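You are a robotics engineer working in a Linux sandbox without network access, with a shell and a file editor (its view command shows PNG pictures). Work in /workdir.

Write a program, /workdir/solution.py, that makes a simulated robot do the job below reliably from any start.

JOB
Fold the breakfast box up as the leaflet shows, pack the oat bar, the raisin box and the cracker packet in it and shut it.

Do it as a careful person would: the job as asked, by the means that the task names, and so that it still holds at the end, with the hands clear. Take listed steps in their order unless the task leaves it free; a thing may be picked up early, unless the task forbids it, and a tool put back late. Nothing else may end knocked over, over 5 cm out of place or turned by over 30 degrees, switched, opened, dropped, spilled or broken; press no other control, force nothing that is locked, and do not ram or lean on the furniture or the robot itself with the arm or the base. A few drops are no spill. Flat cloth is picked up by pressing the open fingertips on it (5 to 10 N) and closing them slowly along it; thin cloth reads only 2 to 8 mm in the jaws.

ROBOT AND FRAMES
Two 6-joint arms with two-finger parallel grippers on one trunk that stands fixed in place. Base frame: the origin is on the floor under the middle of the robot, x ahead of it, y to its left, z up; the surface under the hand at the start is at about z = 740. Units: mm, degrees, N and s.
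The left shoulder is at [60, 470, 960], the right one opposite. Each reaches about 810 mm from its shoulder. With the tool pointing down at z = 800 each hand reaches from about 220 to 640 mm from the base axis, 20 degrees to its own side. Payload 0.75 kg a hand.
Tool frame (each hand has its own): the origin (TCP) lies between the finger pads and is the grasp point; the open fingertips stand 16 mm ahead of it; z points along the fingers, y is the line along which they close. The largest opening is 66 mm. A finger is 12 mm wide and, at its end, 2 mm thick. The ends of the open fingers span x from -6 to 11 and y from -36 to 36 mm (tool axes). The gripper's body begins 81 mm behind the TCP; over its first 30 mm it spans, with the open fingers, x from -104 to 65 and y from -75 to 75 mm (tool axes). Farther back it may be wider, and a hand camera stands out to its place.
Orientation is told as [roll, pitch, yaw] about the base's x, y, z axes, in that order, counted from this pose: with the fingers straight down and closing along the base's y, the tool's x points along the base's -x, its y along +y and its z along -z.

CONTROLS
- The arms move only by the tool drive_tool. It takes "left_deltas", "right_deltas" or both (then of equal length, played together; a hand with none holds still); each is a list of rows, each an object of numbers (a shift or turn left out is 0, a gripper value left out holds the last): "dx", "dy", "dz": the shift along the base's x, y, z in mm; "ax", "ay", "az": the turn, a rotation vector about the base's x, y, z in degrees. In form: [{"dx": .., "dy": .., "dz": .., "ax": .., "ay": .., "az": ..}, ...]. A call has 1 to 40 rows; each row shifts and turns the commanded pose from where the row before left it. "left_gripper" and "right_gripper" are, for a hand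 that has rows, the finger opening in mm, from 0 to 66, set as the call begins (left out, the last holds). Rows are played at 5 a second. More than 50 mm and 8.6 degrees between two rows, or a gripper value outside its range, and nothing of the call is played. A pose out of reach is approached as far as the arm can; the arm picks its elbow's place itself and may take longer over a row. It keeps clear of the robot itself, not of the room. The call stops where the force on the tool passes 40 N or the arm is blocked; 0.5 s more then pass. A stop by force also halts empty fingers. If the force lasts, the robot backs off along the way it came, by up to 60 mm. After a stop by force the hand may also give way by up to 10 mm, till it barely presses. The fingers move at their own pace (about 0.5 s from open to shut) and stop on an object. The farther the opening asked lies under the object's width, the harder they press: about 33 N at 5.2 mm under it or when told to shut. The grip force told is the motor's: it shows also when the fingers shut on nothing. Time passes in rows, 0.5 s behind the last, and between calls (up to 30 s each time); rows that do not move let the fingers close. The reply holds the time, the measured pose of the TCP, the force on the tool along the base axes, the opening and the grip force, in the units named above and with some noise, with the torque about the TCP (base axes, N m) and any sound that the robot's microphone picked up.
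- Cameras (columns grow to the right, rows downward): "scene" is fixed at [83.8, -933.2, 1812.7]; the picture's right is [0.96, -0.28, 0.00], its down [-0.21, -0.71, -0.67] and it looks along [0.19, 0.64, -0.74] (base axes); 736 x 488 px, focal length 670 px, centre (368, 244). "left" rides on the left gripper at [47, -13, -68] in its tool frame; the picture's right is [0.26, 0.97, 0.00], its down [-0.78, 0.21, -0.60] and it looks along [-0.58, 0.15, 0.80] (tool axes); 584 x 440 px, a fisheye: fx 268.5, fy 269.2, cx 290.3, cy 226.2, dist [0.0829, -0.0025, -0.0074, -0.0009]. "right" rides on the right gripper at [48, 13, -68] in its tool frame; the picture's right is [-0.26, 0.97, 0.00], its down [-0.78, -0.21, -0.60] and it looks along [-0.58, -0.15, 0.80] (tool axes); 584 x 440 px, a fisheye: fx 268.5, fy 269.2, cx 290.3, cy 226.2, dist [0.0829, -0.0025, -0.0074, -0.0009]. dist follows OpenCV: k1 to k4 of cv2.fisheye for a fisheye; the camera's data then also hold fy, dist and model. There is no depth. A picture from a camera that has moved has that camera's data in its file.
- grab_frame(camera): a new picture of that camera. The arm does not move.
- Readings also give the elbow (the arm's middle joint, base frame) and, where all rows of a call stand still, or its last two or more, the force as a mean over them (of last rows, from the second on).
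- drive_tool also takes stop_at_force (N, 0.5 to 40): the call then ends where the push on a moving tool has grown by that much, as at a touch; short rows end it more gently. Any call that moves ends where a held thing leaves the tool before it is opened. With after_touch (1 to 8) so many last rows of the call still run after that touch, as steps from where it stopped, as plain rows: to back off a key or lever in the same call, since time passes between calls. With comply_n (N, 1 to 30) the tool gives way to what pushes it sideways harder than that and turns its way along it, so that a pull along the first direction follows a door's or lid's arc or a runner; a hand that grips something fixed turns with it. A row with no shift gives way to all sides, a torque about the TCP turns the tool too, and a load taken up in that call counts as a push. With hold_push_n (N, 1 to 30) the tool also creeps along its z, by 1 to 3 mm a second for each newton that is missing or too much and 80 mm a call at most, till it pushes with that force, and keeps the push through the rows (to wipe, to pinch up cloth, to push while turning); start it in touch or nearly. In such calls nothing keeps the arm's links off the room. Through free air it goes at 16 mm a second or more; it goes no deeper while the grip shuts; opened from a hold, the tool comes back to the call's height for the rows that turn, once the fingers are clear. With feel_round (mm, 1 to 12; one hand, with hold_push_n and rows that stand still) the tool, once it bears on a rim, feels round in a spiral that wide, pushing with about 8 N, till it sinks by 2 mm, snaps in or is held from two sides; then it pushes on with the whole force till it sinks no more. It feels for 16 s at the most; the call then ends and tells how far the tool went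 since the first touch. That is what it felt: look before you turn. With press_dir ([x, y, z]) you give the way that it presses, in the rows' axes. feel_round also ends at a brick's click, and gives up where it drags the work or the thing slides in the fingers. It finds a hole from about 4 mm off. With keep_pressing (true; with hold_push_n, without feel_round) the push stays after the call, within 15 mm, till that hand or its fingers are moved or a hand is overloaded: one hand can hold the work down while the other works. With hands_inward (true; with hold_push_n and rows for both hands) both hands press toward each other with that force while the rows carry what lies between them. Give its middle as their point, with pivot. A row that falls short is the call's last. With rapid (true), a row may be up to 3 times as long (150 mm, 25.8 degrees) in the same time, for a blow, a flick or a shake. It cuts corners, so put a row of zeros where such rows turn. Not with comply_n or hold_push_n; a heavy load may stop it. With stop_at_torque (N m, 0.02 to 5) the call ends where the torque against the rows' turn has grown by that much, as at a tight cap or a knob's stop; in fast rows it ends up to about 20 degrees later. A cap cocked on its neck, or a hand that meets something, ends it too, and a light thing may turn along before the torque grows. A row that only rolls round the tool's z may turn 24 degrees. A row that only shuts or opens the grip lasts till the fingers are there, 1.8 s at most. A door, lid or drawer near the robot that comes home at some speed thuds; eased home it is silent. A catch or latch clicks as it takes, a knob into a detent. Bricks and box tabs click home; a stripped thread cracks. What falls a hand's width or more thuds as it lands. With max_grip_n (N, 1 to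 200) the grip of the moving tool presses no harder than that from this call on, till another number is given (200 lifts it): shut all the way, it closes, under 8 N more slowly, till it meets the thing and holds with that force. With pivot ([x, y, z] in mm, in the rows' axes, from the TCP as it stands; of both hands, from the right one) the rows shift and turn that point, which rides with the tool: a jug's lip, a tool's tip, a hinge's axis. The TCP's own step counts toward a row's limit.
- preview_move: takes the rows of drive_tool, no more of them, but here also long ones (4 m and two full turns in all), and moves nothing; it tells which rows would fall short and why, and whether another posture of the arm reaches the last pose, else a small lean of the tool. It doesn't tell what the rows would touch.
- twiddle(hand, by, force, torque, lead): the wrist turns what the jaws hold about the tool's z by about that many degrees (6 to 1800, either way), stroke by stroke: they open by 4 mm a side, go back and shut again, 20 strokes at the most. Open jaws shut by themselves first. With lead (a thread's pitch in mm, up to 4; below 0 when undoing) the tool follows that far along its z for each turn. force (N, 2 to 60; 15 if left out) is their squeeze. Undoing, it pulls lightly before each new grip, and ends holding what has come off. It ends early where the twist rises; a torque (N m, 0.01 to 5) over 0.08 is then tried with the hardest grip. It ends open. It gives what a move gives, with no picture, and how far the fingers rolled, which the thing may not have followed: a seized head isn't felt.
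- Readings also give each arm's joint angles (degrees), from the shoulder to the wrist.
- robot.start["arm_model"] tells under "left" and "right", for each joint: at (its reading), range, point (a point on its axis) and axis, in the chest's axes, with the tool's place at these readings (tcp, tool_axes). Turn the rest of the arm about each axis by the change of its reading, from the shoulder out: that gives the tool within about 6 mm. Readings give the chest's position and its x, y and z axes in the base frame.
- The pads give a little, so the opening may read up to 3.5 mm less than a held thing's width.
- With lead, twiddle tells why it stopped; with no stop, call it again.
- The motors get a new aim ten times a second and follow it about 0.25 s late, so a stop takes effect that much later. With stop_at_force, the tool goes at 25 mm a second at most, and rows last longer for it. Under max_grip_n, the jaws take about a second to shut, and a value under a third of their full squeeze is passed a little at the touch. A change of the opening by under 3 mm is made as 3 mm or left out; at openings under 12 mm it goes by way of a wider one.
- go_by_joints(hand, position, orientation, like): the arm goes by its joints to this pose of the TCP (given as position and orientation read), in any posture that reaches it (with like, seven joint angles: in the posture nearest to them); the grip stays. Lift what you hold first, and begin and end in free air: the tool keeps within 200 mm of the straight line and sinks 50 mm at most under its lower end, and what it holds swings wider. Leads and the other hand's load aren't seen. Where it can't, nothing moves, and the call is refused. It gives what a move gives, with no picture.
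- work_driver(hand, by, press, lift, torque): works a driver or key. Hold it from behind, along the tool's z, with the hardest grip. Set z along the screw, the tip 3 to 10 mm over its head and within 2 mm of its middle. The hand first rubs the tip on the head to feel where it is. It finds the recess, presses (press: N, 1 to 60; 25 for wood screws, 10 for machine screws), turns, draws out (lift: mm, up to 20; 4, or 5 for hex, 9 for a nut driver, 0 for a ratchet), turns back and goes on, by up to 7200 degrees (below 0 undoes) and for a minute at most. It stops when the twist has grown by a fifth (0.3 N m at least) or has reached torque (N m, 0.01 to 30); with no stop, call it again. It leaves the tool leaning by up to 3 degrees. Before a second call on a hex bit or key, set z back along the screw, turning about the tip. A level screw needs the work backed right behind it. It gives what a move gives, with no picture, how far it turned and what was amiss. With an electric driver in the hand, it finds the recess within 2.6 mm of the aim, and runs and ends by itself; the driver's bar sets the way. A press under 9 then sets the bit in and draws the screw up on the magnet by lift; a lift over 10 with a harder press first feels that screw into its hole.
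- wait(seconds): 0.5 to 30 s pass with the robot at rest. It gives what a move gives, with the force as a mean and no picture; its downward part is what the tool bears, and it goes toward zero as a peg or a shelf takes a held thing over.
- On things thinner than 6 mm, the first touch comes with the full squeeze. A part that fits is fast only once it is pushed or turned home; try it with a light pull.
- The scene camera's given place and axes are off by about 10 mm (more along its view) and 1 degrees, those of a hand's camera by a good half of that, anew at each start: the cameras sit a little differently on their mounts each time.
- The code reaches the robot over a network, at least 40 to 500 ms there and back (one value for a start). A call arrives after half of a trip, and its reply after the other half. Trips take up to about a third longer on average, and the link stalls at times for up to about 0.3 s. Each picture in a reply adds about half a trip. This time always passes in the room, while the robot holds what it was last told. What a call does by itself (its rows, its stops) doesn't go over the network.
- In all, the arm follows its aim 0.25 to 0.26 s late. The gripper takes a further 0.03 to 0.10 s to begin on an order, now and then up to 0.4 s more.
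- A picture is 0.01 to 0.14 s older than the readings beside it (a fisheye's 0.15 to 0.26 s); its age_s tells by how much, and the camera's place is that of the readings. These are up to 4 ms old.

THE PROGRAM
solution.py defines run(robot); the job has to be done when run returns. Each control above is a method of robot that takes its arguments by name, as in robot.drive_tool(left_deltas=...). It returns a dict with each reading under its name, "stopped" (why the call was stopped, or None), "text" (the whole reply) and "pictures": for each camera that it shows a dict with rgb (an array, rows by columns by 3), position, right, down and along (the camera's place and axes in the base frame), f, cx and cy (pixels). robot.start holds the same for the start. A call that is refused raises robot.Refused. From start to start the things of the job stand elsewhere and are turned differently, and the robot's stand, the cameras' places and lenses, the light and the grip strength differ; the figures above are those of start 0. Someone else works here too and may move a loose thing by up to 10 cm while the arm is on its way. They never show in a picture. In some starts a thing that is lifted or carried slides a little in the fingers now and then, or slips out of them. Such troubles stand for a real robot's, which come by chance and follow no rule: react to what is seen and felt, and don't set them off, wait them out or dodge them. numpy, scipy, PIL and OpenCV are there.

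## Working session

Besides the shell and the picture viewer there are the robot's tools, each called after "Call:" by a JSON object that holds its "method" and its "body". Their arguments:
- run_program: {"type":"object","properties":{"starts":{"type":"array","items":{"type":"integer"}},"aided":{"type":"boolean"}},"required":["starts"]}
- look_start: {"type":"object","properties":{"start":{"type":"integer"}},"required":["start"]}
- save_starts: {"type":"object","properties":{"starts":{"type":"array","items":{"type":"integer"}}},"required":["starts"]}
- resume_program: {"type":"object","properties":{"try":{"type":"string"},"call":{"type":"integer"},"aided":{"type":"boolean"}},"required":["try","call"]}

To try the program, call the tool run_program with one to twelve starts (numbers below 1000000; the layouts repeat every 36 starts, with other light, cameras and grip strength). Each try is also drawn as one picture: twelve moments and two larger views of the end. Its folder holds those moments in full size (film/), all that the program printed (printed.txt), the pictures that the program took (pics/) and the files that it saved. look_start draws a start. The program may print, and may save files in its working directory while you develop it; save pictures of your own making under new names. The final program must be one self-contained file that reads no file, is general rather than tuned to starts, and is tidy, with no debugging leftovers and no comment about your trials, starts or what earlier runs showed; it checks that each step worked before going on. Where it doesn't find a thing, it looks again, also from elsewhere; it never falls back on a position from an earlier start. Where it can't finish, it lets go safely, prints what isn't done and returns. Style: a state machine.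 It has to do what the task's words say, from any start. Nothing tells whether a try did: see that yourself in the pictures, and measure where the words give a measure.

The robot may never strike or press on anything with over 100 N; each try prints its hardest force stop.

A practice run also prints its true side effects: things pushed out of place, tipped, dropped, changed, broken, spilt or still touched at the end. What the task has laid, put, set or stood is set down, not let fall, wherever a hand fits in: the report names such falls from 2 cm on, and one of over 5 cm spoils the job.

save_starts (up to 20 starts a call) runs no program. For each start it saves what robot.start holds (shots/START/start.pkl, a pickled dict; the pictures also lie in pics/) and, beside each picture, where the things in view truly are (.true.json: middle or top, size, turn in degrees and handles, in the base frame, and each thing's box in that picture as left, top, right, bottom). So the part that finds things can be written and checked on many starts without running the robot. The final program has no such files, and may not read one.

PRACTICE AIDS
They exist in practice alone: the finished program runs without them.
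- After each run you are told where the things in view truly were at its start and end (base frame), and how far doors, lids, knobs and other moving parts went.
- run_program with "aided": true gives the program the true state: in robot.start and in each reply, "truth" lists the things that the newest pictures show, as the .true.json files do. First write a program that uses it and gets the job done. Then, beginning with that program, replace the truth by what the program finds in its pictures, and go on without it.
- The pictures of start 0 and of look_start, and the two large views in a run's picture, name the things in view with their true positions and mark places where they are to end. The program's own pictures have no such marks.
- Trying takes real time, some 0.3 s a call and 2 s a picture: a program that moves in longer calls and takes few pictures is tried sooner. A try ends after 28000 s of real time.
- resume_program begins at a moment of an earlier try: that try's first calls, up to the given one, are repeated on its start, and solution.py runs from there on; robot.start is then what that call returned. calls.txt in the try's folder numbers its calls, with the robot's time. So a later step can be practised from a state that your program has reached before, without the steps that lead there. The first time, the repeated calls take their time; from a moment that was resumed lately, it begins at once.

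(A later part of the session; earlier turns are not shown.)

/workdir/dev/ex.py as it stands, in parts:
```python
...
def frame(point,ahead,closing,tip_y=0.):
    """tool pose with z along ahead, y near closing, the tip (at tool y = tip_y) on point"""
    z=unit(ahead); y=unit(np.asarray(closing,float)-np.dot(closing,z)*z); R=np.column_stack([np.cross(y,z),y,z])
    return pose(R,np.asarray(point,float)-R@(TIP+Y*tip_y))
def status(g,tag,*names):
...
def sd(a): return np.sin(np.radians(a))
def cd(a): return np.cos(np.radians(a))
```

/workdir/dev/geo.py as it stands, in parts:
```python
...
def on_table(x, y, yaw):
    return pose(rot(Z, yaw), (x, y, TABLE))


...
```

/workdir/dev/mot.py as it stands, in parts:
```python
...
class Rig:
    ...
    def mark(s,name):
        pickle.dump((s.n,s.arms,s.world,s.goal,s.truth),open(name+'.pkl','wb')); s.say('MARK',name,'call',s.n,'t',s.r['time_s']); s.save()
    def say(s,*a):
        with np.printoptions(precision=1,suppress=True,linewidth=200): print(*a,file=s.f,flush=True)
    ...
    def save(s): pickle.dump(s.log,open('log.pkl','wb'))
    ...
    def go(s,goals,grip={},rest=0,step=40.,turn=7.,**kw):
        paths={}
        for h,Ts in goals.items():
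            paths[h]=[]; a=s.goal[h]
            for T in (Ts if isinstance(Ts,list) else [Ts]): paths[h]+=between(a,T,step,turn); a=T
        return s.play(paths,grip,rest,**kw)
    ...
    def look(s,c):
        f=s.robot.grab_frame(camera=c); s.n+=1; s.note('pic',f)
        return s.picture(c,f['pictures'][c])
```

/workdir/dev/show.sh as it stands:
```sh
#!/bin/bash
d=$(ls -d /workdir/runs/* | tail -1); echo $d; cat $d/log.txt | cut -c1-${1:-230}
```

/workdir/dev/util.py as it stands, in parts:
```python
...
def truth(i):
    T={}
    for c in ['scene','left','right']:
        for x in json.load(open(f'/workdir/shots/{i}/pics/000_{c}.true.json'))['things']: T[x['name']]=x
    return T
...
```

```bash
cd /workdir; ls start0/pics runs/006_start10 runs/006_start10/film runs/008_start10; cat runs/006_start10/log.txt | cut -c1-220 | head -40; cat runs/008_start10/log.txt | cut -c1-220; cat runs/006_start10/calls.txt | head -20
```

```text
runs/006_start10:
calls.txt
down.pkl
film
film.png
log.pkl
log.txt
near.pkl
pics
printed.txt
solution.py

runs/006_start10/film:
00_0s.png
01_5s.png
02_10s.png
03_15s.png
04_21s.png
05_28s.png
06_28s.png
07_33s.png
08_40s.png
09_46s.png
10_52s.png
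11_54s.png

runs/008_start10:
calls.txt
film
film.png
log.pkl
log.txt
pics
printed.txt
solution.py
up60.pkl

start0/pics:
000_left.json
000_left.png
000_right.json
000_right.png
000_scene.json
000_scene.png
above n 1 box [335.0, -22.0, 741.0] 175.0 0 l tip [ 0.2 59.3 97.8] err [ 0.2 -0.6 -2.2] F [-6.   5.5  1.3] r tip [132.  -73.6  98.5] err [-0.2 -2.6 -4.7] F [-7.1 -5.8  1.1]
above n 2 box [335.0, -22.0, 741.0] 175.0 0 l tip [ -1.4  40.6 129.5] err [-1.3  0.5 -0.5] F [-0.3 -0.6 -5.7] r tip [153.2 -70.2 134.5] err [0.9 0.8 1.3] F [-11.   -9.3  -0.5]
above n 3 box [335.0, -22.0, 741.0] 175.0 0 l tip [ 0.1 82.6 77.9] err [ 0.1  2.6 -2.1] F [ 0.6 -0.8  4.1] r tip [110.4 -69.3  81. ] err [-1.9  1.7 -2.1] F [10.7  9.9 -3.5]
above n 4 box [335.0, -22.0, 741.0] 175.0 0 l tip [ -1.1  99.6 100.3] err [-1.1 -0.5  0.3] F [ 6.2 -6.  -4.6] r tip [ 92.4 -68.9 103.4] err [0.1 2.1 0.2] F [ 9.   9.4 -3.3]
above n 5 box [335.0, -22.0, 741.0] 175.0 0 l tip [-0.2 59.2 60.4] err [-0.2 -0.8  0.5] F [-5.4  5.7  3. ] r tip [133.1 -71.4  64.6] err [ 0.8 -0.5  1.4] F [-9.8 -7.7  1.1]
above n 6 box [335.0, -22.0, 741.0] 175.0 0 l tip [-0.2 50.8 78.2] err [-0.1  0.7 -1.7] F [-0.2  0.1 -4.8] r tip [141.6 -69.9  83.2] err [-0.7  1.   0.1] F [-5.  -3.6 -1. ]
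above n 7 box [335.0, -22.0, 741.0] 175.0 0 l tip [-1.5 79.9 39.2] err [-1.5 -0.2 -0.7] F [ 1.1 -1.3  2.7] r tip [111.9 -71.8  41.8] err [-0.3 -0.7 -1.4] F [11.2  9.7 -3.9]
near n 8 box [335.0, -22.0, 741.0] 175.0 0 l tip [-0.7 60.  15.2] err [-0.7 -0.1  0.2] F [-5.6  5.2  4.1] r tip [133.7 -71.4  19. ] err [ 1.4 -0.5  0.8] F [-9.9 -7.7  2.8]
[ -5.9   5.5 -41.1  -1.    9.3   0.8  -8.7  -6.    0.7   7.8   4.4   1.8   1.9   1.7] [-18.3 -22.3 -93.1  13.3   6.7   0.7  -9.5  -5.3  -0.1   8.8   5.5   2.2   2.1   2.2]
MARK near call 8 t 12.9
down n 9 box [335.0, -23.0, 741.0] 175.0 0 l tip [ 0.5 59.4  5.2] err [ 0.5 -0.6  1.2] F [-5.4  4.7  4. ] r tip [134.5 -70.6   6.7] err [2.2 0.3 1.5] F [-7.7 -4.5  3.2]
press n 10 box [335.0, -23.0, 741.0] 175.0 0 l tip [ 1.9 59.1  4.6] err [ 1.8 -0.8  0.6] F [ 0.3  0.2 17.1] r tip [135.2 -70.1   6. ] err [2.8 0.7 0.8] F [-3.3 -3.8  4.9]
MARK down call 10 t 15.5
lean 10 F 8
in n 13 box [335.0, -23.0, 741.0] 175.0 0 side+ 0.0 r tip [124.9 -74.1   6.3] err [-0.3 -3.2  1.1] F [10.8  7.4 -3.2]
up n 14 box [335.0, -23.0, 741.0] 175.0 0 side+ 0.0 r tip [123.9 -74.9   6.9] err [-1.1 -3.9  0.7] F [ 6.7  2.4 -4. ]
up n 15 box [335.0, -23.0, 741.0] 175.0 0 side+ 0.1 r tip [123.7 -75.2   7. ] err [-1.1 -4.2 -1.2] F [12.6  8.9 -5.8]
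up n 16 box [333.0, -24.0, 741.0] 174.0 0 side+ 1.0 r tip [121.9 -76.8   7.6] err [-2.5 -5.8 -3.6] F [11.9  6.5 -6.3]
up n 17 box [333.0, -24.0, 741.0] 174.0 0 side+ 3.2 r tip [120.7 -77.9   9.6] err [-2.8 -6.8 -5.5] F [12.1  7.9 -7.3]
lean 10 F 15
in n 20 box [332.0, -24.0, 741.0] 174.0 0 side+ 1.0 r tip [120.5 -74.6   6.9] err [-4.5 -3.7  1.7] F [13.4  8.1  0.2]
up n 21 box [332.0, -24.0, 741.0] 174.0 0 side+ 1.0 r tip [120.3 -74.9   6.9] err [-4.6 -3.9  0.7] F [10.7  4.9 -2.3]
up n 22 box [332.0, -24.0, 741.0] 173.0 0 side+ 1.0 r tip [119.4 -76.1   6.9] err [-5.2 -5.1 -1.3] F [ 8.2  4.1 -3.1]
up n 23 box [331.0, -24.0, 741.0] 173.0 0 side+ 0.9 r tip [117.7 -78.2   7.3] err [-6.4 -7.2 -4. ] F [ 8.7  2.7 -3.8]
up n 24 box [331.0, -24.0, 741.0] 173.0 0 side+ 0.9 r tip [117.7 -78.5  10.3] err [-5.6 -7.4 -5. ] F [12.5  6.5 -5.6]
lean 25 F 6
in n 27 box [331.0, -24.0, 741.0] 173.0 0 side+ 0.2 r tip [128.5 -76.1  11.6] err [ 1.8 -3.7  1.9] F [14.3  9.  -2.2]
up n 28 box [331.0, -24.0, 741.0] 173.0 0 side+ 0.2 r tip [120.3 -69.8  11.5] err [-6.1  2.8  0.7] F [ 9.3  7.2 -4.5]
up n 29 box [331.0, -24.0, 741.0] 173.0 0 side+ 0.2 r tip [120.2 -71.   11.6] err [-6.   1.5 -1.2] F [12.8  9.6 -5.2]
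up n 30 box [331.0, -24.0, 741.0] 173.0 0 side+ 0.2 r tip [119.7 -74.5  13. ] err [-6.  -1.8 -2.8] F [ 6.   4.4 -4.9]
up n 31 box [331.0, -24.0, 741.0] 173.0 0 side+ 0.2 r tip [117.5 -73.9  17.2] err [-7.3 -1.2 -2.6] F [13.1 10.3 -5. ]
lean 25 F 14
in n 34 box [331.0, -24.0, 741.0] 173.0 0 side+ 0.2 r tip [124.9 -76.5  12. ] err [-1.6 -4.   2.1] F [15.4  8.  -0.9]
up n 35 box [331.0, -24.0, 741.0] 173.0 0 side+ 0.2 r tip [122.5 -76.4  11.8] err [-3.8 -3.9  0.9] F [10.3  4.6 -0.9]
up n 36 box [331.0, -24.0, 741.0] 173.0 0 side+ 0.2 r tip [120.6 -76.2  11.9] err [-5.5 -3.6 -1. ] F [13.6  6.9 -2.9]
up n 37 box [331.0, -24.0, 741.0] 173.0 0 side+ 0.2 r tip [119.3 -76.5  12.4] err [-6.3 -4.  -3.5] F [15.9  9.  -6.4]
up n 38 box [331.0, -24.0, 741.0] 173.0 0 side+ 0.0 r tip [106.1 -69.3  15.7] err [-18.3   3.5  -4.2] F [ 5.6  4.7 -4.3]
near n 9 box [335.0, -22.0, 741.0] 175.0 0 l tip [-29.5 -39.7  19.4] err [ 0.4  0.3 -0.5] F [-3.7  4.9  4.6] r tip [135.5 -40.1  24.6] err [0.2 0.6 1.2] F [-8.1 -8.2  2.4]
down n 10 box [335.0, -24.0, 741.0] 175.0 0 l tip [-28.7 -41.    6.4] err [ 1.2 -1.   2.4] F [-4.2  6.1  8. ] r tip [132.5 -42.4   5.9] err [ 0.2 -1.7  0.6] F [2.2 1.7 5.5]
press n 11 box [335.0, -24.0, 741.0] 175.0 0 l tip [-27.8 -40.8   6. ] err [ 2.1 -0.7  2. ] F [-0.7  1.7 22.4] r tip [132.7 -42.4   5.7] err [ 0.4 -1.8  0.3] F [-4.1 -4.2  9.6]
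in n 12 box [335.0, -24.0, 741.0] 175.0 0 side+ 0.0 r tip [124.4 -42.8   6.6] err [-0.7 -2.2  1.2] F [16.3 11.1 -1.9]
arc5 n 13 box [335.0, -25.0, 741.0] 175.0 0 side+ 4.2 fear+ (-0.0) r tip [123.9 -43.5   9.9] err [-0.5 -2.9  1.2] F [10.   6.  -6.4]
arc10 n 14 box [334.0, -25.0, 741.0] 174.0 0 side+ 6.5 fear+ (-0.0) r tip [122.8 -45.1  11.9] err [-1.  -4.5 -0.2] F [10.5  3.2 -6.6]
arc15 n 15 box [334.0, -25.0, 741.0] 174.0 0 side+ 8.6 fear+ (-0.0) r tip [122.7 -45.4  13.9] err [-0.2 -4.7 -1.4] F [18.2 13.  -7.9]
arc22 n 16 box [334.0, -25.0, 741.0] 174.0 0 side+ 0.0 fear+ (-0.0) r tip [101.8 -33.1  18. ] err [-18.8   7.7  -1.8] F [ 9.9 11.7 -6. ]
arc30 n 17 box [334.0, -25.0, 741.0] 174.0 0 side+ 0.0 fear+ (-0.0) r tip [101.5 -34.2  24.2] err [-16.3   6.6  -0.3] F [ 9.6 11.3 -5.5]
arc45 n 18 box [334.0, -25.0, 741.0] 174.0 0 side+ 0.0 fear+ (-0.0) r tip [102.6 -37.5  31.4] err [-7.9  3.2 -0.4] F [10.2 11.9 -4.3]
arc60 n 19 box [334.0, -25.0, 741.0] 174.0 0 side+ 0.0 fear+ (-0.0) r tip [ 99.6 -41.3  36.2] err [-1.1 -0.7 -0.8] F [10.5 11.2 -4.5]
MARK up60 call 21 t 28.6
push60 n 22 box [334.0, -25.0, 741.0] 174.0 0 side+ 0.0 fear+ (-0.0) r tip [ 92.8 -41.7  28.9] err [-0.4 -1.  -0.4] F [10.3 10.4 -5.1]
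back n 23 box [334.0, -25.0, 741.0] 174.0 0 side+ 0.0 r tip [119.3 -40.6  29.6] err [-1.   0.1  1.2] F [ -9.5 -10.3   2.6]
wait n 24 box [334.0, -25.0, 741.0] 174.0 0 side+ 0.0 r tip [119.9 -40.5  29.5] err [-0.4  0.1  1.1] F [-6.8 -7.1  2. ]
push90 n 25 box [334.0, -25.0, 741.0] 174.0 0 side+ 0.0 fear+ (-0.0) r tip [ 78.8 -42.1  33. ] err [ 0.5 -1.4 -0.3] F [10.6 11.3 -4.4]
back n 26 box [334.0, -25.0, 741.0] 174.0 0 side+ 0.0 r tip [119.8 -41.   29.8] err [-0.5 -0.4  1.4] F [-9.8 -9.6  2.8]
wait n 27 box [334.0, -25.0, 741.0] 174.0 0 side+ 0.0 r tip [120.4 -40.6  29.5] err [0.1 0.1 1.1] F [-5.9 -6.8  1.8]
push110 n 28 box [334.0, -25.0, 741.0] 174.0 0 side+ 0.0 fear+ (-0.0) r tip [ 66.8 -41.9  41.6] err [-0.2 -1.2 -0.5] F [ 9.8 10.1 -4.3]
back n 29 box [334.0, -25.0, 741.0] 174.0 0 side+ 0.0 r tip [119.8 -40.4  29.3] err [-0.4  0.2  0.9] F [-10.8  -9.5   1.3]
wait n 30 box [334.0, -25.0, 741.0] 174.0 0 side+ 0.0 r tip [120.3 -40.2  29.3] err [0.1 0.5 0.9] F [-7.1 -7.1  1.6]
push130 n 31 box [334.0, -25.0, 741.0] 174.0 0 side+ 0.0 fear+ (-0.0) r tip [ 55.5 -40.9  35.5] err [ 0.5 -0.3  0.1] F [ 8.7 10.1 -4.9]
back n 32 box [334.0, -25.0, 741.0] 174.0 0 side+ 0.0 r tip [118.8 -40.8  29.2] err [-1.5 -0.1  0.9] F [-10.   -9.4   2.8]
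wait n 33 box [334.0, -25.0, 741.0] 174.0 0 side+ 0.0 r tip [119.3 -40.5  29.4] err [-1.   0.2  1. ] F [-6.7 -6.5  2.2]
push150 n 34 box [334.0, -25.0, 741.0] 174.0 0 side+ 0.0 fear+ (-0.0) r tip [ 45.6 -42.2  25.7] err [-0.  -1.5  0.4] F [ 9.  10.3 -5.1]
back n 35 box [334.0, -25.0, 741.0] 174.0 0 side+ 0.0 r tip [118.8 -40.4  29.2] err [-1.5  0.2  0.8] F [-10.5 -10.6   1.8]
wait n 36 box [334.0, -25.0, 741.0] 174.0 0 side+ 0.0 r tip [119.5 -40.1  29.2] err [-0.8  0.5  0.8] F [-6.5 -6.9  2.5]
1 3.9 s drive_tool
2 5.1 s drive_tool
3 6.5 s drive_tool
4 7.7 s drive_tool
5 9.1 s drive_tool
6 10.3 s drive_tool
7 11.7 s drive_tool
8 12.9 s drive_tool
9 14.3 s drive_tool
10 15.5 s drive_tool
11 16.6 s drive_tool
12 18.2 s drive_tool
13 20.3 s drive_tool
14 21.5 s drive_tool
15 22.6 s drive_tool
16 23.8 s drive_tool
17 25.0 s drive_tool
18 26.2 s drive_tool
19 27.8 s drive_tool
20 29.8 s drive_tool
```

View /workdir/start0/pics/000_scene.png

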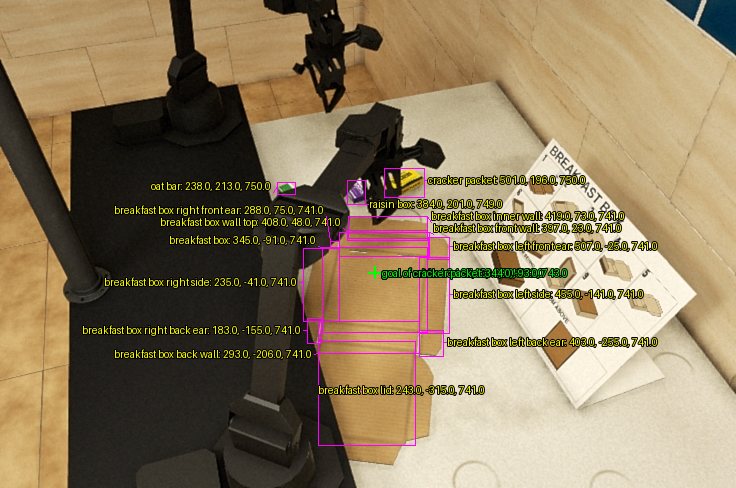

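View /workdir/runs/008_start10/film.png

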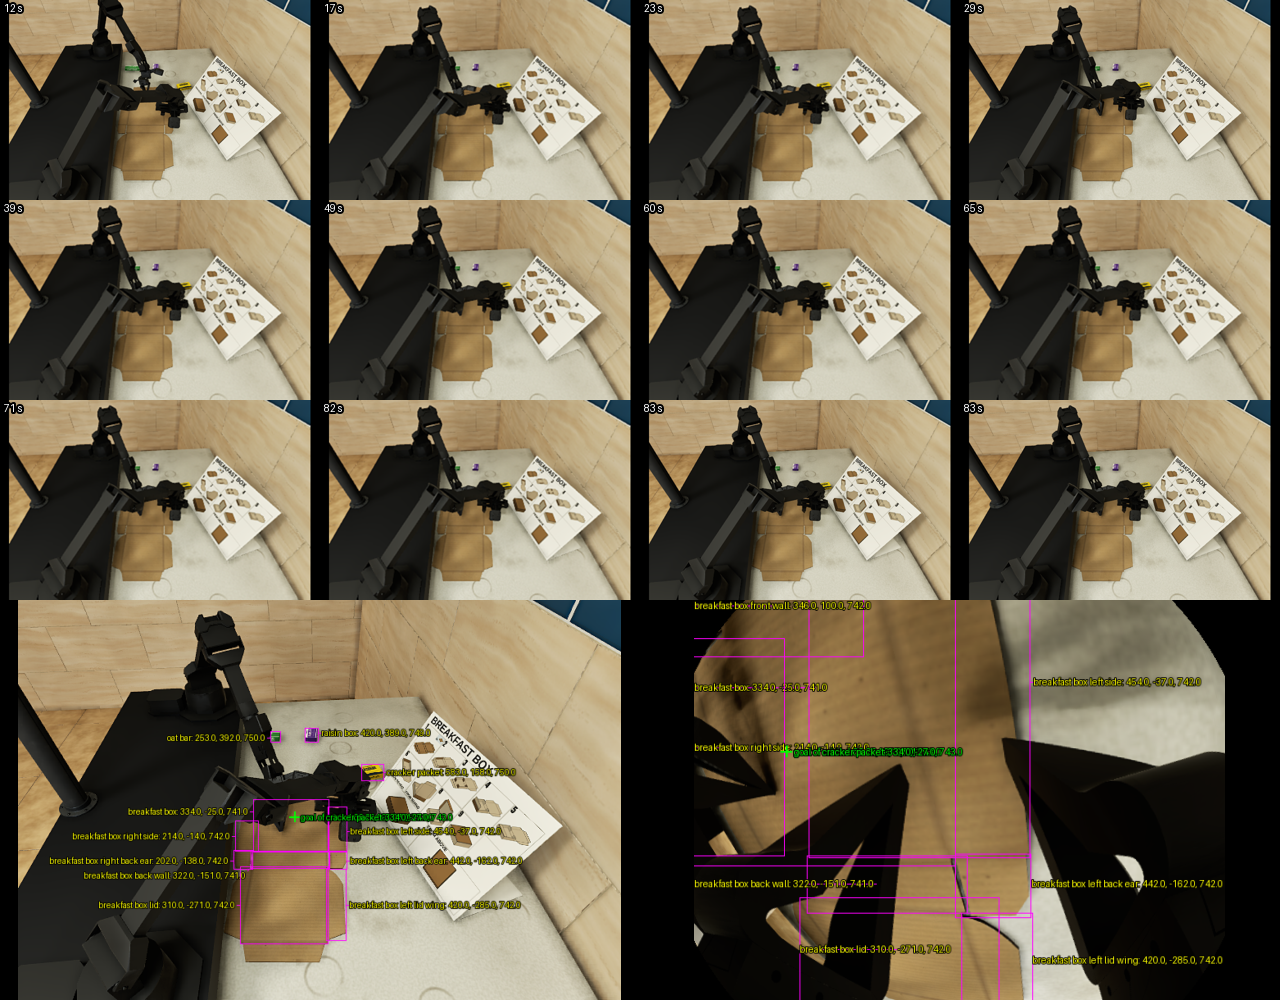

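```bash
cd /workdir; python3 -c "
import json
d=json.load(open('shots/10/pics/000_scene.true.json'))
for t in d['things']: print(t)
print([k for k in d])
"; cat runs/008_start10/printed.txt | tail -20; ls pics
```

```text
{'name': 'breakfast box', 'centre': [335.0, -22.0, 741.0], 'size': [193.0, 203.0, 3.0], 'yaw': 175.0, 'tilt': 0, 'foot_top_z': [740.0, 743.0], 'box': [288, 239, 379, 306]}
{'name': 'oat bar', 'centre': [253.0, 392.0, 750.0], 'size': [105.0, 36.0, 20.0], 'yaw': -6.0, 'tilt': 0, 'foot_top_z': [740.0, 760.0], 'box': [283, 160, 305, 172]}
{'name': 'breakfast box inside', 'top': [335.0, -24.0, 743.0], 'size': [166.0, 166.0], 'yaw': 175.0}
{'name': 'raisin box', 'centre': [420.0, 389.0, 749.0], 'size': [62.0, 42.0, 19.0], 'yaw': 81.0, 'tilt': 0, 'foot_top_z': [740.0, 759.0], 'box': [350, 156, 366, 173]}
{'name': 'cracker packet', 'centre': [583.0, 158.0, 750.0], 'size': [85.0, 50.0, 20.0], 'yaw': 11.0, 'tilt': 0, 'foot_top_z': [740.0, 760.0], 'box': [409, 200, 446, 222]}
{'name': 'breakfast box right side', 'centre': [215.0, -12.0, 741.0], 'moves': 'turns', 'axis': [0.09, 1.0, 0.0], 'pivot': [239.0, -14.0, 741.0], 'now': 0.0, 'shut_open': [90.0, 0.0], 'box': [266, 240, 298, 305]}
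{'name': 'breakfast box back wall', 'centre': [324.0, -148.0, 741.0], 'moves': 'turns', 'axis': [-1.0, 0.09, 0.0], 'pivot': [326.0, -124.0, 741.0], 'now': -0.0, 'shut_open': [90.0, 0.0], 'box': [285, 305, 379, 325]}
{'name': 'breakfast box front wall', 'centre': [346.0, 103.0, 741.0], 'moves': 'turns', 'axis': [1.0, -0.09, 0.0], 'pivot': [344.0, 79.0, 741.0], 'now': -0.0, 'shut_open': [90.0, 0.0], 'box': [298, 226, 377, 240]}
{'name': 'breakfast box right back ear', 'centre': [204.0, -136.0, 741.0], 'handles': [[206.0, -157.0, 741.0]], 'moves': 'turns', 'axis': [-1.0, 0.09, 0.0], 'pivot': [205.0, -109.0, 741.0], 'now': 0.0, 'shut_open': [90.0, 0.0], 'box': [264, 304, 287, 327]}
{'name': 'breakfast box right front ear', 'centre': [226.0, 115.0, 741.0], 'handles': [[232.0, 138.0, 741.0]], 'moves': 'turns', 'axis': [1.0, -0.09, 0.0], 'pivot': [223.0, 86.0, 741.0], 'now': -0.0, 'shut_open': [90.0, 0.0], 'box': [280, 224, 299, 241]}
{'name': 'breakfast box wall top', 'centre': [348.0, 130.0, 741.0], 'moves': 'turns', 'axis': [1.0, -0.09, 0.0], 'pivot': [348.0, 127.0, 741.0], 'now': -0.0, 'shut_open': [90.0, 0.0], 'box': [302, 225, 375, 226]}
{'name': 'breakfast box left side', 'centre': [455.0, -33.0, 741.0], 'moves': 'turns', 'axis': [-0.09, -1.0, 0.0], 'pivot': [431.0, -31.0, 741.0], 'now': 0.0, 'shut_open': [90.0, 0.0], 'box': [377, 240, 401, 305]}
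{'name': 'breakfast box inner wall', 'centre': [351.0, 157.0, 741.0], 'handles': [[352.0, 173.0, 741.0]], 'moves': 'turns', 'axis': [1.0, -0.09, 0.0], 'pivot': [349.0, 133.0, 741.0], 'now': 0.0, 'shut_open': [90.0, 0.0], 'box': [302, 212, 375, 225]}
{'name': 'breakfast box left back ear', 'centre': [444.0, -158.0, 741.0], 'handles': [[432.0, -177.0, 741.0]], 'moves': 'turns', 'axis': [-1.0, 0.09, 0.0], 'pivot': [447.0, -131.0, 741.0], 'now': 0.0, 'shut_open': [90.0, 0.0], 'box': [380, 304, 401, 326]}
{'name': 'breakfast box left front ear', 'centre': [466.0, 94.0, 741.0], 'handles': [[458.0, 117.0, 741.0]], 'moves': 'turns', 'axis': [1.0, -0.09, 0.0], 'pivot': [464.0, 65.0, 741.0], 'now': -0.0, 'shut_open': [90.0, 0.0], 'box': [378, 224, 395, 240]}
{'name': 'breakfast box lid', 'centre': [313.0, -268.0, 741.0], 'moves': 'turns', 'axis': [-1.0, 0.09, 0.0], 'pivot': [322.0, -171.0, 741.0], 'now': 0.0, 'shut_open': [90.0, 0.0], 'box': [273, 324, 380, 417]}
['time_s', 'things']
m.png
```

```bash
cd /workdir; cat > solution.py <<'EOF'
import sys; sys.path.insert(0,'/workdir/dev')
from ex import *
def run(robot):
    g=Rig(robot,'/workdir/runs/006_start10/near.pkl')
    B=g.world.box()
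    def L(p): return B@frame(p,[0.3,-.9,-1],Y)
    def R(u,z,a,w): # inner tip at u,z ; a = inward roll
        return B@frame([u,-40,z],[sd(a),0.0,-cd(a)],X,-w/2)
    g.show=['right']
    def st(tag): status(g,tag,'side+'); g.say('    w',g.r['right_width'],g.r['right_gripper_force'],g.r['right_ft_torque'])
    g.go({'left':L([-30,100,100]),'right':R(96,25,-4,55)},grip={'right':55},rest=2,free=True); st('near')
    g.go({'right':R(96,6,-4,55)},rest=1,step=8); st('down')
    g.go({'right':R(96,4.3,-4,55)},push={'right':-4*Z},rest=1,step=8); st('touch')
    g.go({'right':R(88,4.3,-4,55)},rest=1,step=3); st('in')
    g.look('right')
    g.go({'right':R(88,4.3,-2.5,55)},push={'right':-20*Z},rest=2,step=8); st('press')
    g.mark('press')
    g.go({'right':R(88,4.3,-2.5,54)},grip={'right':40},max_grip_n=10,rest=6); st('squeeze')
    w=g.r['right_width']
    for a in [3,10,20,30,40]:
        g.go({'right':R(88,4.3,a,w)},rest=1,turn=3); st('roll%d'%a)
    g.look('right'); g.look('scene'); g.mark('up40')
    g.go({'right':R(88,4.3,40,w)},grip={'right':66},push={'right':0*Z},rest=3); st('open')
    g.go({'right':R(88,60,40,w)},rest=3); st('away')
    g.go({'right':R(88,60,40,w)},rest=30); st('wait')
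    g.look('right')
    g.save()
EOF
```

```text
(no output)
```

Call:
{"method": "resume_program", "body": {"try": "runs/006_start10", "call": 8, "aided": true}}

```text
start 10: the program crashed; ended at 33 s after 10 calls; force stops 0; side effects: early box is still touched; picture: runs/009_start10/film.png
truly, at the start (base frame, mm): breakfast box middle [335.0, -22.0, 741.0], turned 175.0 degrees; oat bar middle [253.0, 392.0, 750.0], turned -6.0 degrees; breakfast box inside top [335.0, -24.0, 743.0], turned 175.0 degrees; raisin box middle [420.0, 389.0, 749.0], turned 81.0 degrees; cracker packet middle [583.0, 158.0, 750.0], turned 11.0 degrees; breakfast box right side middle [215.0, -12.0, 741.0], turned to 0.0 degrees (shut 90.0, open 0.0); breakfast box back wall middle [324.0, -148.0, 741.0], turned to -0.0 degrees (shut 90.0, open 0.0); breakfast box front wall middle [346.0, 103.0, 741.0], turned to -0.0 degrees (shut 90.0, open 0.0); breakfast box right back ear middle [204.0, -136.0, 741.0], turned to 0.0 degrees (shut 90.0, open 0.0); breakfast box right front ear middle [226.0, 115.0, 741.0], turned to -0.0 degrees (shut 90.0, open 0.0); breakfast box wall top middle [348.0, 130.0, 741.0], turned to -0.0 degrees (shut 90.0, open 0.0); breakfast box left side middle [455.0, -33.0, 741.0], turned to 0.0 degrees (shut 90.0, open 0.0); breakfast box inner wall middle [351.0, 157.0, 741.0], turned to 0.0 degrees (shut 90.0, open 0.0); breakfast box left back ear middle [444.0, -158.0, 741.0], turned to 0.0 degrees (shut 90.0, open 0.0); breakfast box left front ear middle [466.0, 94.0, 741.0], turned to -0.0 degrees (shut 90.0, open 0.0); breakfast box lid middle [313.0, -268.0, 741.0], turned to 0.0 degrees (shut 90.0, open 0.0)
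truly, at the end (base frame, mm): breakfast box middle [333.0, -24.0, 741.0], turned 175.0 degrees; oat bar middle [253.0, 392.0, 750.0], turned -6.0 degrees; breakfast box inside top [333.0, -25.0, 743.0], turned 175.0 degrees; raisin box middle [420.0, 389.0, 749.0], turned 81.0 degrees; cracker packet middle [583.0, 158.0, 750.0], turned 11.0 degrees; breakfast box left side middle [453.0, -35.0, 744.0], turned to 5.7 degrees (shut 90.0, open 0.0); breakfast box left back ear middle [441.0, -159.0, 744.0], turned to 0.0 degrees (shut 90.0, open 0.0); breakfast box front wall middle [345.0, 102.0, 742.0], turned to 0.0 degrees (shut 90.0, open 0.0); breakfast box wall top middle [347.0, 129.0, 742.0], turned to -0.0 degrees (shut 90.0, open 0.0); breakfast box inner wall middle [350.0, 156.0, 742.0], turned to -0.0 degrees (shut 90.0, open 0.0); breakfast box back wall middle [321.0, -149.0, 741.0], turned to 0.1 degrees (shut 90.0, open 0.0); breakfast box right front ear middle [225.0, 115.0, 742.0], turned to -0.0 degrees (shut 90.0, open 0.0); breakfast box left front ear middle [465.0, 92.0, 744.0], turned to -0.0 degrees (shut 90.0, open 0.0); breakfast box right side middle [213.0, -12.0, 742.0], turned to -0.0 degrees (shut 90.0, open 0.0); breakfast box left lid wing middle [420.0, -282.0, 742.0], turned to 0.0 degrees (shut 90.0, open 0.0); breakfast box lid middle [310.0, -269.0, 742.0], turned to -0.1 degrees (shut 90.0, open 0.0)
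truly, parts that move: breakfast box right side turns from 90 (shut) to 0 (open) degrees: 0 at the start, 0 to 0 on the way, -0 at the end; breakfast box back wall turns from 90 (shut) to 0 (open) degrees: -0 at the start, -0 to 0.1 on the way, 0.1 at the end; breakfast box front wall turns from 90 (shut) to 0 (open) degrees: -0 at the start, -0 to -0 on the way, 0 at the end; breakfast box right back ear turns from 90 (shut) to 0 (open) degrees: 0 at the start, 0 to 0 on the way, 0 at the end; breakfast box right front ear turns from 90 (shut) to 0 (open) degrees: -0 at the start, -0 to -0 on the way, -0 at the end; breakfast box wall top turns from 90 (shut) to 0 (open) degrees: -0 at the start, -0 to -0 on the way, -0 at the end; breakfast box left side turns from 90 (shut) to 0 (open) degrees: 0 at the start, 0 to 13.8 on the way, 5.7 at the end; breakfast box inner wall turns from 90 (shut) to 0 (open) degrees: 0 at the start, 0 to 0 on the way, -0 at the end
Traceback (most recent call last):
  File "solution.py", line 21, in run
    g.go({'right':R(88,4.3,a,w)},rest=1,turn=3); st('roll%d'%a)
    ~~~~^^^^^^^^^^^^^^^^^^^^^^^^^^^^^^^^^^^^^^^
  File "/workdir/dev/mot.py", line 115, in go
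    return s.play(paths,grip,rest,**kw)
           ~~~~~~^^^^^^^^^^^^^^^^^^^^^^
  File "/workdir/dev/mot.py", line 79, in play
    if joint_margin(q)<0: raise Unreachable((h,T.round(2),q))
                          ^^^^^^^^^^^^^^^^^^^^^^^^^^^^^^^^^^^
mot.Unreachable: ('right', array([[ 1.0000e-01,  8.8000e-01,  4.6000e-01,  4.3486e+02],
       [ 1.0000e+00, -9.0000e-02, -5.0000e-02, -7.5660e+01],
       [ 0.0000e+00,  4.6000e-01, -8.9000e-01,  7.7026e+02],
       [ 0.0000e+00,  0.0000e+00,  0.0000e+00,  1.0000e+00]]), array([ 55.1465415 ,  45.72230082,  81.18505631, -35.08388067,
        44.74272394, 177.00851448]))
```

```bash
cd /workdir; dev/show.sh
```

```text
/workdir/runs/009_start10
near n 9 box [335.0, -22.0, 741.0] 175.0 0 side+ 0.0 r tip [124.  -39.4  25. ] err [0.4 0.5 1.9] F [-5.9 -7.1  2.3]
    w 55.0 0.1 [0.07, 0.05, 0.0]
down n 10 box [335.0, -22.0, 741.0] 175.0 0 side+ 0.0 r tip [124.1 -39.3   5.8] err [0.6 0.7 1.8] F [-1.3 -1.8  3. ]
    w 55.0 0.0 [-0.1, 0.17, -0.04]
touch n 11 box [335.0, -22.0, 741.0] 175.0 0 side+ 0.0 r tip [124.1 -39.4   3.1] err [0.6 0.6 0.7] F [-8.2 -7.7  7.2]
    w 54.9 0.0 [0.19, -0.29, 0.04]
in n 12 box [335.0, -22.0, 741.0] 175.0 0 side+ 0.0 r tip [118.8 -42.8   3.1] err [ 3.3 -2.8  0.8] F [12.2 14.  -2.5]
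    w 55.4 0.5 [-0.15, 0.0, 0.1]
press n 14 box [335.0, -22.0, 741.0] 175.0 0 side+ 0.1 r tip [117.8 -43.2   2.6] err [ 2.3 -3.3 -0.6] F [ 3.8  2.8 12.6]
    w 54.4 0.1 [0.38, 0.26, -0.09]
MARK press call 14 t 20.9
squeeze n 15 box [335.0, -23.0, 741.0] 175.0 0 side+ 0.5 r tip [117.2 -43.7   2.9] err [ 2.1 -3.7 -0.2] F [ 2.6  1.9 12.7]
    w 53.2 10.7 [0.32, 0.25, -0.12]
roll3 n 16 box [334.0, -23.0, 741.0] 175.0 0 side+ 6.2 r tip [116.7 -43.8   5.3] err [ 2.2 -3.9 -0.4] F [10.5 11.1 11.5]
    w 53.2 9.3 [0.17, 0.57, -0.08]
roll10 n 17 box [334.0, -23.0, 741.0] 175.0 0 side+ 13.8 r tip [115.9 -44.    8.5] err [ 1.8 -4.  -0.4] F [ 9.9 10.7 10.5]
    w 52.8 9.1 [0.11, 0.66, -0.04]
roll20 n 18 box [333.0, -24.0, 741.0] 175.0 0 side+ 5.7 r tip [110.3 -45.3  11. ] err [-2.5 -5.2 -2.3] F [4.  5.2 9.7]
    w 38.2 0.0 [0.01, 0.13, -0.02]
```

```bash
cd /workdir; cat runs/009_start10/calls.txt; cat > solution.py <<'EOF'
import sys; sys.path.insert(0,'/workdir/dev')
from ex import *
def run(robot):
    g=Rig(robot,'/workdir/runs/009_start10/press.pkl')
    B=g.world.box()
    def L(p): return B@frame(p,[0.3,-.9,-1],Y)
    def R(u,z,a,w): # inner tip at u,z ; a = inward roll
        return B@frame([u,-40,z],[sd(a),0.15*sd(a),-cd(a)],X,-w/2)
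    g.show=['right']
    def st(tag): status(g,tag,'side+'); g.say('    w',g.r['right_width'],g.r['right_gripper_force'],g.r['right_ft_torque'])
    g.go({'right':R(88,4.3,-2.5,54)},grip={'right':40},max_grip_n=14,rest=3,push={'right':-26*Z}); st('squeeze')
    w=g.r['right_width']
    for a in [8,12,16,20,24]:
        g.go({'right':R(88,4.3,a,w)},turn=6); st('roll%d'%a)
    g.look('right'); g.mark('up')
    g.go({'right':R(88,4.3,24,w)},grip={'right':66},push={'right':0*Z},rest=3); st('open')
    g.go({'right':R(88,60,24,w)},rest=3); st('away')
    g.go({'right':R(88,60,24,w)},rest=30); st('wait')
    g.look('right')
    g.save()
EOF
```

```text
1 3.9 s drive_tool
2 5.1 s drive_tool
3 6.5 s drive_tool
4 7.7 s drive_tool
5 9.1 s drive_tool
6 10.3 s drive_tool
7 11.7 s drive_tool
8 12.9 s drive_tool
9 14.7 s drive_tool
10 16.2 s drive_tool
11 17.4 s drive_tool
12 19.0 s drive_tool
13 19.3 s grab_frame
14 20.9 s drive_tool
15 27.9 s drive_tool
16 29.2 s drive_tool
17 30.8 s drive_tool
18 33.1 s drive_tool
```

Call:
{"method": "resume_program", "body": {"try": "runs/009_start10", "call": 14, "aided": true}}

```text
start 10: the program ran to its end; ended at 40 s after 11 calls; force stops 0; side effects: none; picture: runs/010_start10/film.png
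truly, at the start (base frame, mm): breakfast box middle [335.0, -22.0, 741.0], turned 175.0 degrees; oat bar middle [253.0, 392.0, 750.0], turned -6.0 degrees; breakfast box inside top [335.0, -24.0, 743.0], turned 175.0 degrees; raisin box middle [420.0, 389.0, 749.0], turned 81.0 degrees; cracker packet middle [583.0, 158.0, 750.0], turned 11.0 degrees; breakfast box right side middle [215.0, -12.0, 741.0], turned to 0.0 degrees (shut 90.0, open 0.0); breakfast box back wall middle [324.0, -148.0, 741.0], turned to -0.0 degrees (shut 90.0, open 0.0); breakfast box front wall middle [346.0, 103.0, 741.0], turned to -0.0 degrees (shut 90.0, open 0.0); breakfast box right back ear middle [204.0, -136.0, 741.0], turned to 0.0 degrees (shut 90.0, open 0.0); breakfast box right front ear middle [226.0, 115.0, 741.0], turned to -0.0 degrees (shut 90.0, open 0.0); breakfast box wall top middle [348.0, 130.0, 741.0], turned to -0.0 degrees (shut 90.0, open 0.0); breakfast box left side middle [455.0, -33.0, 741.0], turned to 0.0 degrees (shut 90.0, open 0.0); breakfast box inner wall middle [351.0, 157.0, 741.0], turned to 0.0 degrees (shut 90.0, open 0.0); breakfast box left back ear middle [444.0, -158.0, 741.0], turned to 0.0 degrees (shut 90.0, open 0.0); breakfast box left front ear middle [466.0, 94.0, 741.0], turned to -0.0 degrees (shut 90.0, open 0.0); breakfast box lid middle [313.0, -268.0, 741.0], turned to 0.0 degrees (shut 90.0, open 0.0)
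truly, at the end (base frame, mm): breakfast box middle [325.0, -23.0, 741.0], turned 174.0 degrees; oat bar middle [253.0, 392.0, 750.0], turned -6.0 degrees; breakfast box inside top [325.0, -25.0, 743.0], turned 174.0 degrees; raisin box middle [420.0, 389.0, 749.0], turned 81.0 degrees; cracker packet middle [583.0, 158.0, 750.0], turned 11.0 degrees; breakfast box left side middle [445.0, -35.0, 744.0], turned to 6.0 degrees (shut 90.0, open 0.0); breakfast box front wall middle [338.0, 102.0, 742.0], turned to 0.5 degrees (shut 90.0, open 0.0); breakfast box wall top middle [340.0, 129.0, 742.0], turned to -0.0 degrees (shut 90.0, open 0.0); breakfast box left back ear middle [433.0, -160.0, 744.0], turned to 0.1 degrees (shut 90.0, open 0.0); breakfast box inner wall middle [343.0, 156.0, 742.0], turned to -0.0 degrees (shut 90.0, open 0.0); breakfast box right front ear middle [218.0, 115.0, 742.0], turned to 0.0 degrees (shut 90.0, open 0.0); breakfast box back wall middle [313.0, -149.0, 741.0], turned to 0.0 degrees (shut 90.0, open 0.0); breakfast box left front ear middle [458.0, 92.0, 744.0], turned to -0.0 degrees (shut 90.0, open 0.0); breakfast box right side middle [205.0, -12.0, 741.0], turned to 0.0 degrees (shut 90.0, open 0.0); breakfast box left lid wing middle [411.0, -283.0, 742.0], turned to 0.0 degrees (shut 90.0, open 0.0); breakfast box lid middle [301.0, -268.0, 741.0], turned to -0.0 degrees (shut 90.0, open 0.0)
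truly, parts that move: breakfast box right side turns from 90 (shut) to 0 (open) degrees: 0 at the start, 0 to 0 on the way, 0 at the end; breakfast box back wall turns from 90 (shut) to 0 (open) degrees: -0 at the start, -0 to 0.1 on the way, 0 at the end; breakfast box front wall turns from 90 (shut) to 0 (open) degrees: -0 at the start, -0 to 0.5 on the way, 0.5 at the end; breakfast box right back ear turns from 90 (shut) to 0 (open) degrees: 0 at the start, 0 to 0 on the way, 0 at the end; breakfast box right front ear turns from 90 (shut) to 0 (open) degrees: -0 at the start, -0 to -0 on the way, 0 at the end; breakfast box wall top turns from 90 (shut) to 0 (open) degrees: -0 at the start, -0 to -0 on the way, -0 at the end; breakfast box left side turns from 90 (shut) to 0 (open) degrees: 0 at the start, 0 to 24.4 on the way, 6 at the end; breakfast box inner wall turns from 90 (shut) to 0 (open) degrees: 0 at the start, 0 to 0 on the way, -0 at the end
```

```bash
cd /workdir; dev/show.sh; cat runs/010*/calls.txt | tail -14
```

```text
/workdir/runs/010_start10
squeeze n 15 box [335.0, -22.0, 741.0] 175.0 0 side+ 0.0 r tip [117.4 -43.4   2.5] err [ 2.5 -3.4 -0.6] F [-4.2 -6.7 20.8]
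    w 53.4 12.1 [0.36, 0.18, -0.13]
roll8 n 16 box [334.0, -23.0, 741.0] 175.0 0 side+ 11.3 r tip [116.1 -44.2   7.5] err [ 1.8 -4.2 -0.6] F [ 8.9  9.9 16.6]
    w 52.9 11.3 [0.09, 0.65, -0.05]
roll12 n 17 box [334.0, -23.0, 741.0] 175.0 0 side+ 16.2 r tip [115.4 -44.3   9.7] err [ 1.3 -4.1 -0.2] F [ 9.2 10.2 16.9]
    w 52.6 12.0 [-0.02, 0.73, -0.04]
roll16 n 18 box [334.0, -23.0, 741.0] 175.0 0 side+ 20.4 r tip [114.6 -44.5  11.3] err [ 1.1 -4.1 -0.3] F [ 9.  11.2 17.1]
    w 52.4 12.0 [0.0, 0.68, -0.01]
roll20 n 19 box [333.0, -23.0, 741.0] 175.0 0 side+ 24.4 r tip [114.1 -45.   13.2] err [ 1.1 -4.5 -0.2] F [ 9.7  9.8 16.9]
    w 51.4 10.5 [-0.08, 0.59, -0.02]
roll24 n 20 box [332.0, -24.0, 741.0] 174.0 0 side+ 6.0 r tip [112.3 -47.3  12.2] err [ 0.1 -6.4 -2.8] F [ 7.9 10.3 15.6]
    w 39.3 0.2 [-0.02, 0.25, -0.22]
MARK up call 21 t 28.4
open n 22 box [325.0, -23.0, 742.0] 174.0 0 side+ 6.0 r tip [115.5 -45.6  19. ] err [ 3.1 -4.9  3.9] F [-1.6 -7.2  0.7]
    w 65.8 0.0 [0.11, -0.15, 0.13]
away n 23 box [325.0, -23.0, 741.0] 174.0 0 side+ 6.0 r tip [112.8 -40.2  71.3] err [0.5 0.5 0.6] F [ 1.3  0.6 -5.4]
    w 66.0 0.0 [0.08, -0.06, 0.06]
wait n 24 box [325.0, -23.0, 741.0] 174.0 0 side+ 6.0 r tip [113.4 -39.2  74.2] err [1.  1.4 3.4] F [ 1.7  2.6 -2.7]
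    w 66.0 0.0 [0.05, -0.03, -0.01]
12 19.0 s drive_tool
13 19.3 s grab_frame
14 20.9 s drive_tool
15 22.5 s drive_tool
16 23.6 s drive_tool
17 25.1 s drive_tool
18 26.1 s drive_tool
19 27.3 s drive_tool
20 28.4 s drive_tool
21 28.7 s grab_frame
22 30.4 s drive_tool
23 32.2 s drive_tool
24 39.2 s drive_tool
25 39.5 s grab_frame
```

```bash
cd /workdir; cat > solution.py <<'EOF'
import sys; sys.path.insert(0,'/workdir/dev')
from ex import *
def run(robot):
    g=Rig(robot,'/workdir/runs/009_start10/press.pkl')
    B=g.world.box()
    def L(p): return B@frame(p,[0.3,-.9,-1],Y)
    def R(u,z,a,w): # inner tip at u,z ; a = inward roll
        return B@frame([u,-40,z],[sd(a),0.3*sd(a),-cd(a)],X,-w/2)
    g.show=['right']
    def st(tag): status(g,tag,'side+'); g.say('    w',g.r['right_width'],g.r['right_gripper_force'],g.r['right_ft_torque'])
    g.go({'right':R(88,4.3,-2.5,54)},grip={'right':40},max_grip_n=14,rest=2,push={'right':-26*Z}); st('squeeze')
    w=g.r['right_width']
    g.go({'right':R(88,4.3,36,w)},turn=8); st('roll')
    g.go({'right':R(88,12,36,w)},grip={'right':w+6},push={'right':0*Z},rest=1); st('open')
    g.go({'right':[R(88,60,30,w),R(110,60,0,w)]},rest=1,free=True); st('away')
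    g.look('right')
    g.mark('lifted')
    b=g.truth['breakfast box']; B=on_table(B[0,3]+b['centre'][0]-335,B[1,3]+b['centre'][1]+22,-5+b['yaw']-175)
    def P(u,z,a=8): return B@frame([u,-40,z],[-sd(a),0.2,-cd(a)],X,20)
    g.go({'left':L([-30,-40,20]),'right':[P(155,60),P(155,20)]},grip={'right':40},rest=1,free=True); st('near')
    g.go({'left':L([-30,-40,4]),'right':P(150,5)},push={'left':-20*Z},rest=1,step=8); st('down')
    g.mark('held')
    g.go({'right':[P(96.5+46*cd(a),48*sd(a)-8) for a in [20,30,40,50,60]]},step=8); st('arc')
    g.go({'right':[P(150,25)]},rest=1,step=10); st('back')
    for a in [75,90,90,105,120,140]:
        if a<=90: g.go({'right':P(98+32*cd(a),32*sd(a))},step=10)
        else: g.go({'right':[P(100,32),P(96.5+40*cd(a-3),40*sd(a)+3)]},step=10)
        st('push%d'%a)
        if a in(90,) and getattr(g,'did',0): g.go({'right':g.goal['right']},rest=38); st('hold')
        if a==90: g.did=1
        g.go({'right':[P(105,35),P(140,25)]},step=15); st('back')
        g.go({'right':P(140,25)},rest=15); st('wait')
    g.look('right'); g.look('scene')
    g.save()
EOF
```

```text
(no output)
```

Call:
{"method": "resume_program", "body": {"try": "runs/009_start10", "call": 14, "aided": true}}

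```text
start 10: the program crashed; ended at 22 s after 1 calls; force stops 0; side effects: early box is still touched; early box left side is still touched; picture: runs/011_start10/film.png
truly, at the start (base frame, mm): breakfast box middle [335.0, -22.0, 741.0], turned 175.0 degrees; oat bar middle [253.0, 392.0, 750.0], turned -6.0 degrees; breakfast box inside top [335.0, -24.0, 743.0], turned 175.0 degrees; raisin box middle [420.0, 389.0, 749.0], turned 81.0 degrees; cracker packet middle [583.0, 158.0, 750.0], turned 11.0 degrees; breakfast box right side middle [215.0, -12.0, 741.0], turned to 0.0 degrees (shut 90.0, open 0.0); breakfast box back wall middle [324.0, -148.0, 741.0], turned to -0.0 degrees (shut 90.0, open 0.0); breakfast box front wall middle [346.0, 103.0, 741.0], turned to -0.0 degrees (shut 90.0, open 0.0); breakfast box right back ear middle [204.0, -136.0, 741.0], turned to 0.0 degrees (shut 90.0, open 0.0); breakfast box right front ear middle [226.0, 115.0, 741.0], turned to -0.0 degrees (shut 90.0, open 0.0); breakfast box wall top middle [348.0, 130.0, 741.0], turned to -0.0 degrees (shut 90.0, open 0.0); breakfast box left side middle [455.0, -33.0, 741.0], turned to 0.0 degrees (shut 90.0, open 0.0); breakfast box inner wall middle [351.0, 157.0, 741.0], turned to 0.0 degrees (shut 90.0, open 0.0); breakfast box left back ear middle [444.0, -158.0, 741.0], turned to 0.0 degrees (shut 90.0, open 0.0); breakfast box left front ear middle [466.0, 94.0, 741.0], turned to -0.0 degrees (shut 90.0, open 0.0); breakfast box lid middle [313.0, -268.0, 741.0], turned to 0.0 degrees (shut 90.0, open 0.0)
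truly, at the end (base frame, mm): breakfast box middle [335.0, -22.0, 741.0], turned 175.0 degrees; oat bar middle [253.0, 392.0, 750.0], turned -6.0 degrees; breakfast box inside top [335.0, -24.0, 743.0], turned 175.0 degrees; raisin box middle [420.0, 389.0, 749.0], turned 81.0 degrees; cracker packet middle [583.0, 158.0, 750.0], turned 11.0 degrees; breakfast box left side middle [455.0, -33.0, 741.0], turned to 0.0 degrees (shut 90.0, open 0.0); breakfast box left back ear middle [444.0, -158.0, 741.0], turned to 0.1 degrees (shut 90.0, open 0.0); breakfast box front wall middle [346.0, 103.0, 742.0], turned to -0.0 degrees (shut 90.0, open 0.0); breakfast box wall top middle [348.0, 130.0, 742.0], turned to -0.0 degrees (shut 90.0, open 0.0); breakfast box inner wall middle [351.0, 157.0, 742.0], turned to -0.0 degrees (shut 90.0, open 0.0); breakfast box right front ear middle [226.0, 115.0, 742.0], turned to -0.0 degrees (shut 90.0, open 0.0); breakfast box back wall middle [324.0, -148.0, 741.0], turned to 0.1 degrees (shut 90.0, open 0.0); breakfast box left front ear middle [466.0, 94.0, 741.0], turned to 0.0 degrees (shut 90.0, open 0.0); breakfast box right side middle [215.0, -12.0, 742.0], turned to -0.0 degrees (shut 90.0, open 0.0); breakfast box left lid wing middle [423.0, -281.0, 742.0], turned to 0.0 degrees (shut 90.0, open 0.0); breakfast box lid middle [313.0, -268.0, 742.0], turned to -0.1 degrees (shut 90.0, open 0.0)
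truly, parts that move: breakfast box right side turns from 90 (shut) to 0 (open) degrees: 0 at the start, 0 to 0 on the way, -0 at the end; breakfast box back wall turns from 90 (shut) to 0 (open) degrees: -0 at the start, -0 to 0.1 on the way, 0.1 at the end; breakfast box front wall turns from 90 (shut) to 0 (open) degrees: -0 at the start, -0 to -0 on the way, -0 at the end; breakfast box right back ear turns from 90 (shut) to 0 (open) degrees: 0 at the start, 0 to 0 on the way, 0 at the end; breakfast box right front ear turns from 90 (shut) to 0 (open) degrees: -0 at the start, -0 to -0 on the way, -0 at the end; breakfast box wall top turns from 90 (shut) to 0 (open) degrees: -0 at the start, -0 to -0 on the way, -0 at the end; breakfast box left side turns from 90 (shut) to 0 (open) degrees: 0 at the start, 0 to 0.1 on the way, 0 at the end; breakfast box inner wall turns from 90 (shut) to 0 (open) degrees: 0 at the start, 0 to 0 on the way, -0 at the end
Traceback (most recent call last):
  File "solution.py", line 13, in run
    g.go({'right':R(88,4.3,36,w)},turn=8); st('roll')
    ~~~~^^^^^^^^^^^^^^^^^^^^^^^^^^^^^^^^^
  File "/workdir/dev/mot.py", line 115, in go
    return s.play(paths,grip,rest,**kw)
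           ~~~~~~^^^^^^^^^^^^^^^^^^^^^^
  File "/workdir/dev/mot.py", line 79, in play
    if joint_margin(q)<0: raise Unreachable((h,T.round(2),q))
                          ^^^^^^^^^^^^^^^^^^^^^^^^^^^^^^^^^^^
mot.Unreachable: ('right', array([[ 1.1000e-01,  8.7000e-01,  4.8000e-01,  4.3379e+02],
       [ 9.8000e-01, -1.8000e-01,  1.0000e-01, -8.0260e+01],
       [ 1.7000e-01,  4.6000e-01, -8.7000e-01,  7.6857e+02],
       [ 0.0000e+00,  0.0000e+00,  0.0000e+00,  1.0000e+00]]), array([ 53.27299783,  41.86736833,  90.33746875, -39.04503536,
        31.34764146, 185.60525293]))
```

```bash
cd /workdir; dev/show.sh | grep -v "^    w 40\|^    w 39.9"
```

```text
/workdir/runs/011_start10
squeeze n 15 box [335.0, -22.0, 741.0] 175.0 0 side+ 0.0 r tip [117.5 -43.3   2.3] err [ 2.6 -3.2 -0.8] F [ -8.3 -11.8  28.8]
    w 53.4 12.1 [0.39, 0.2, -0.09]
```

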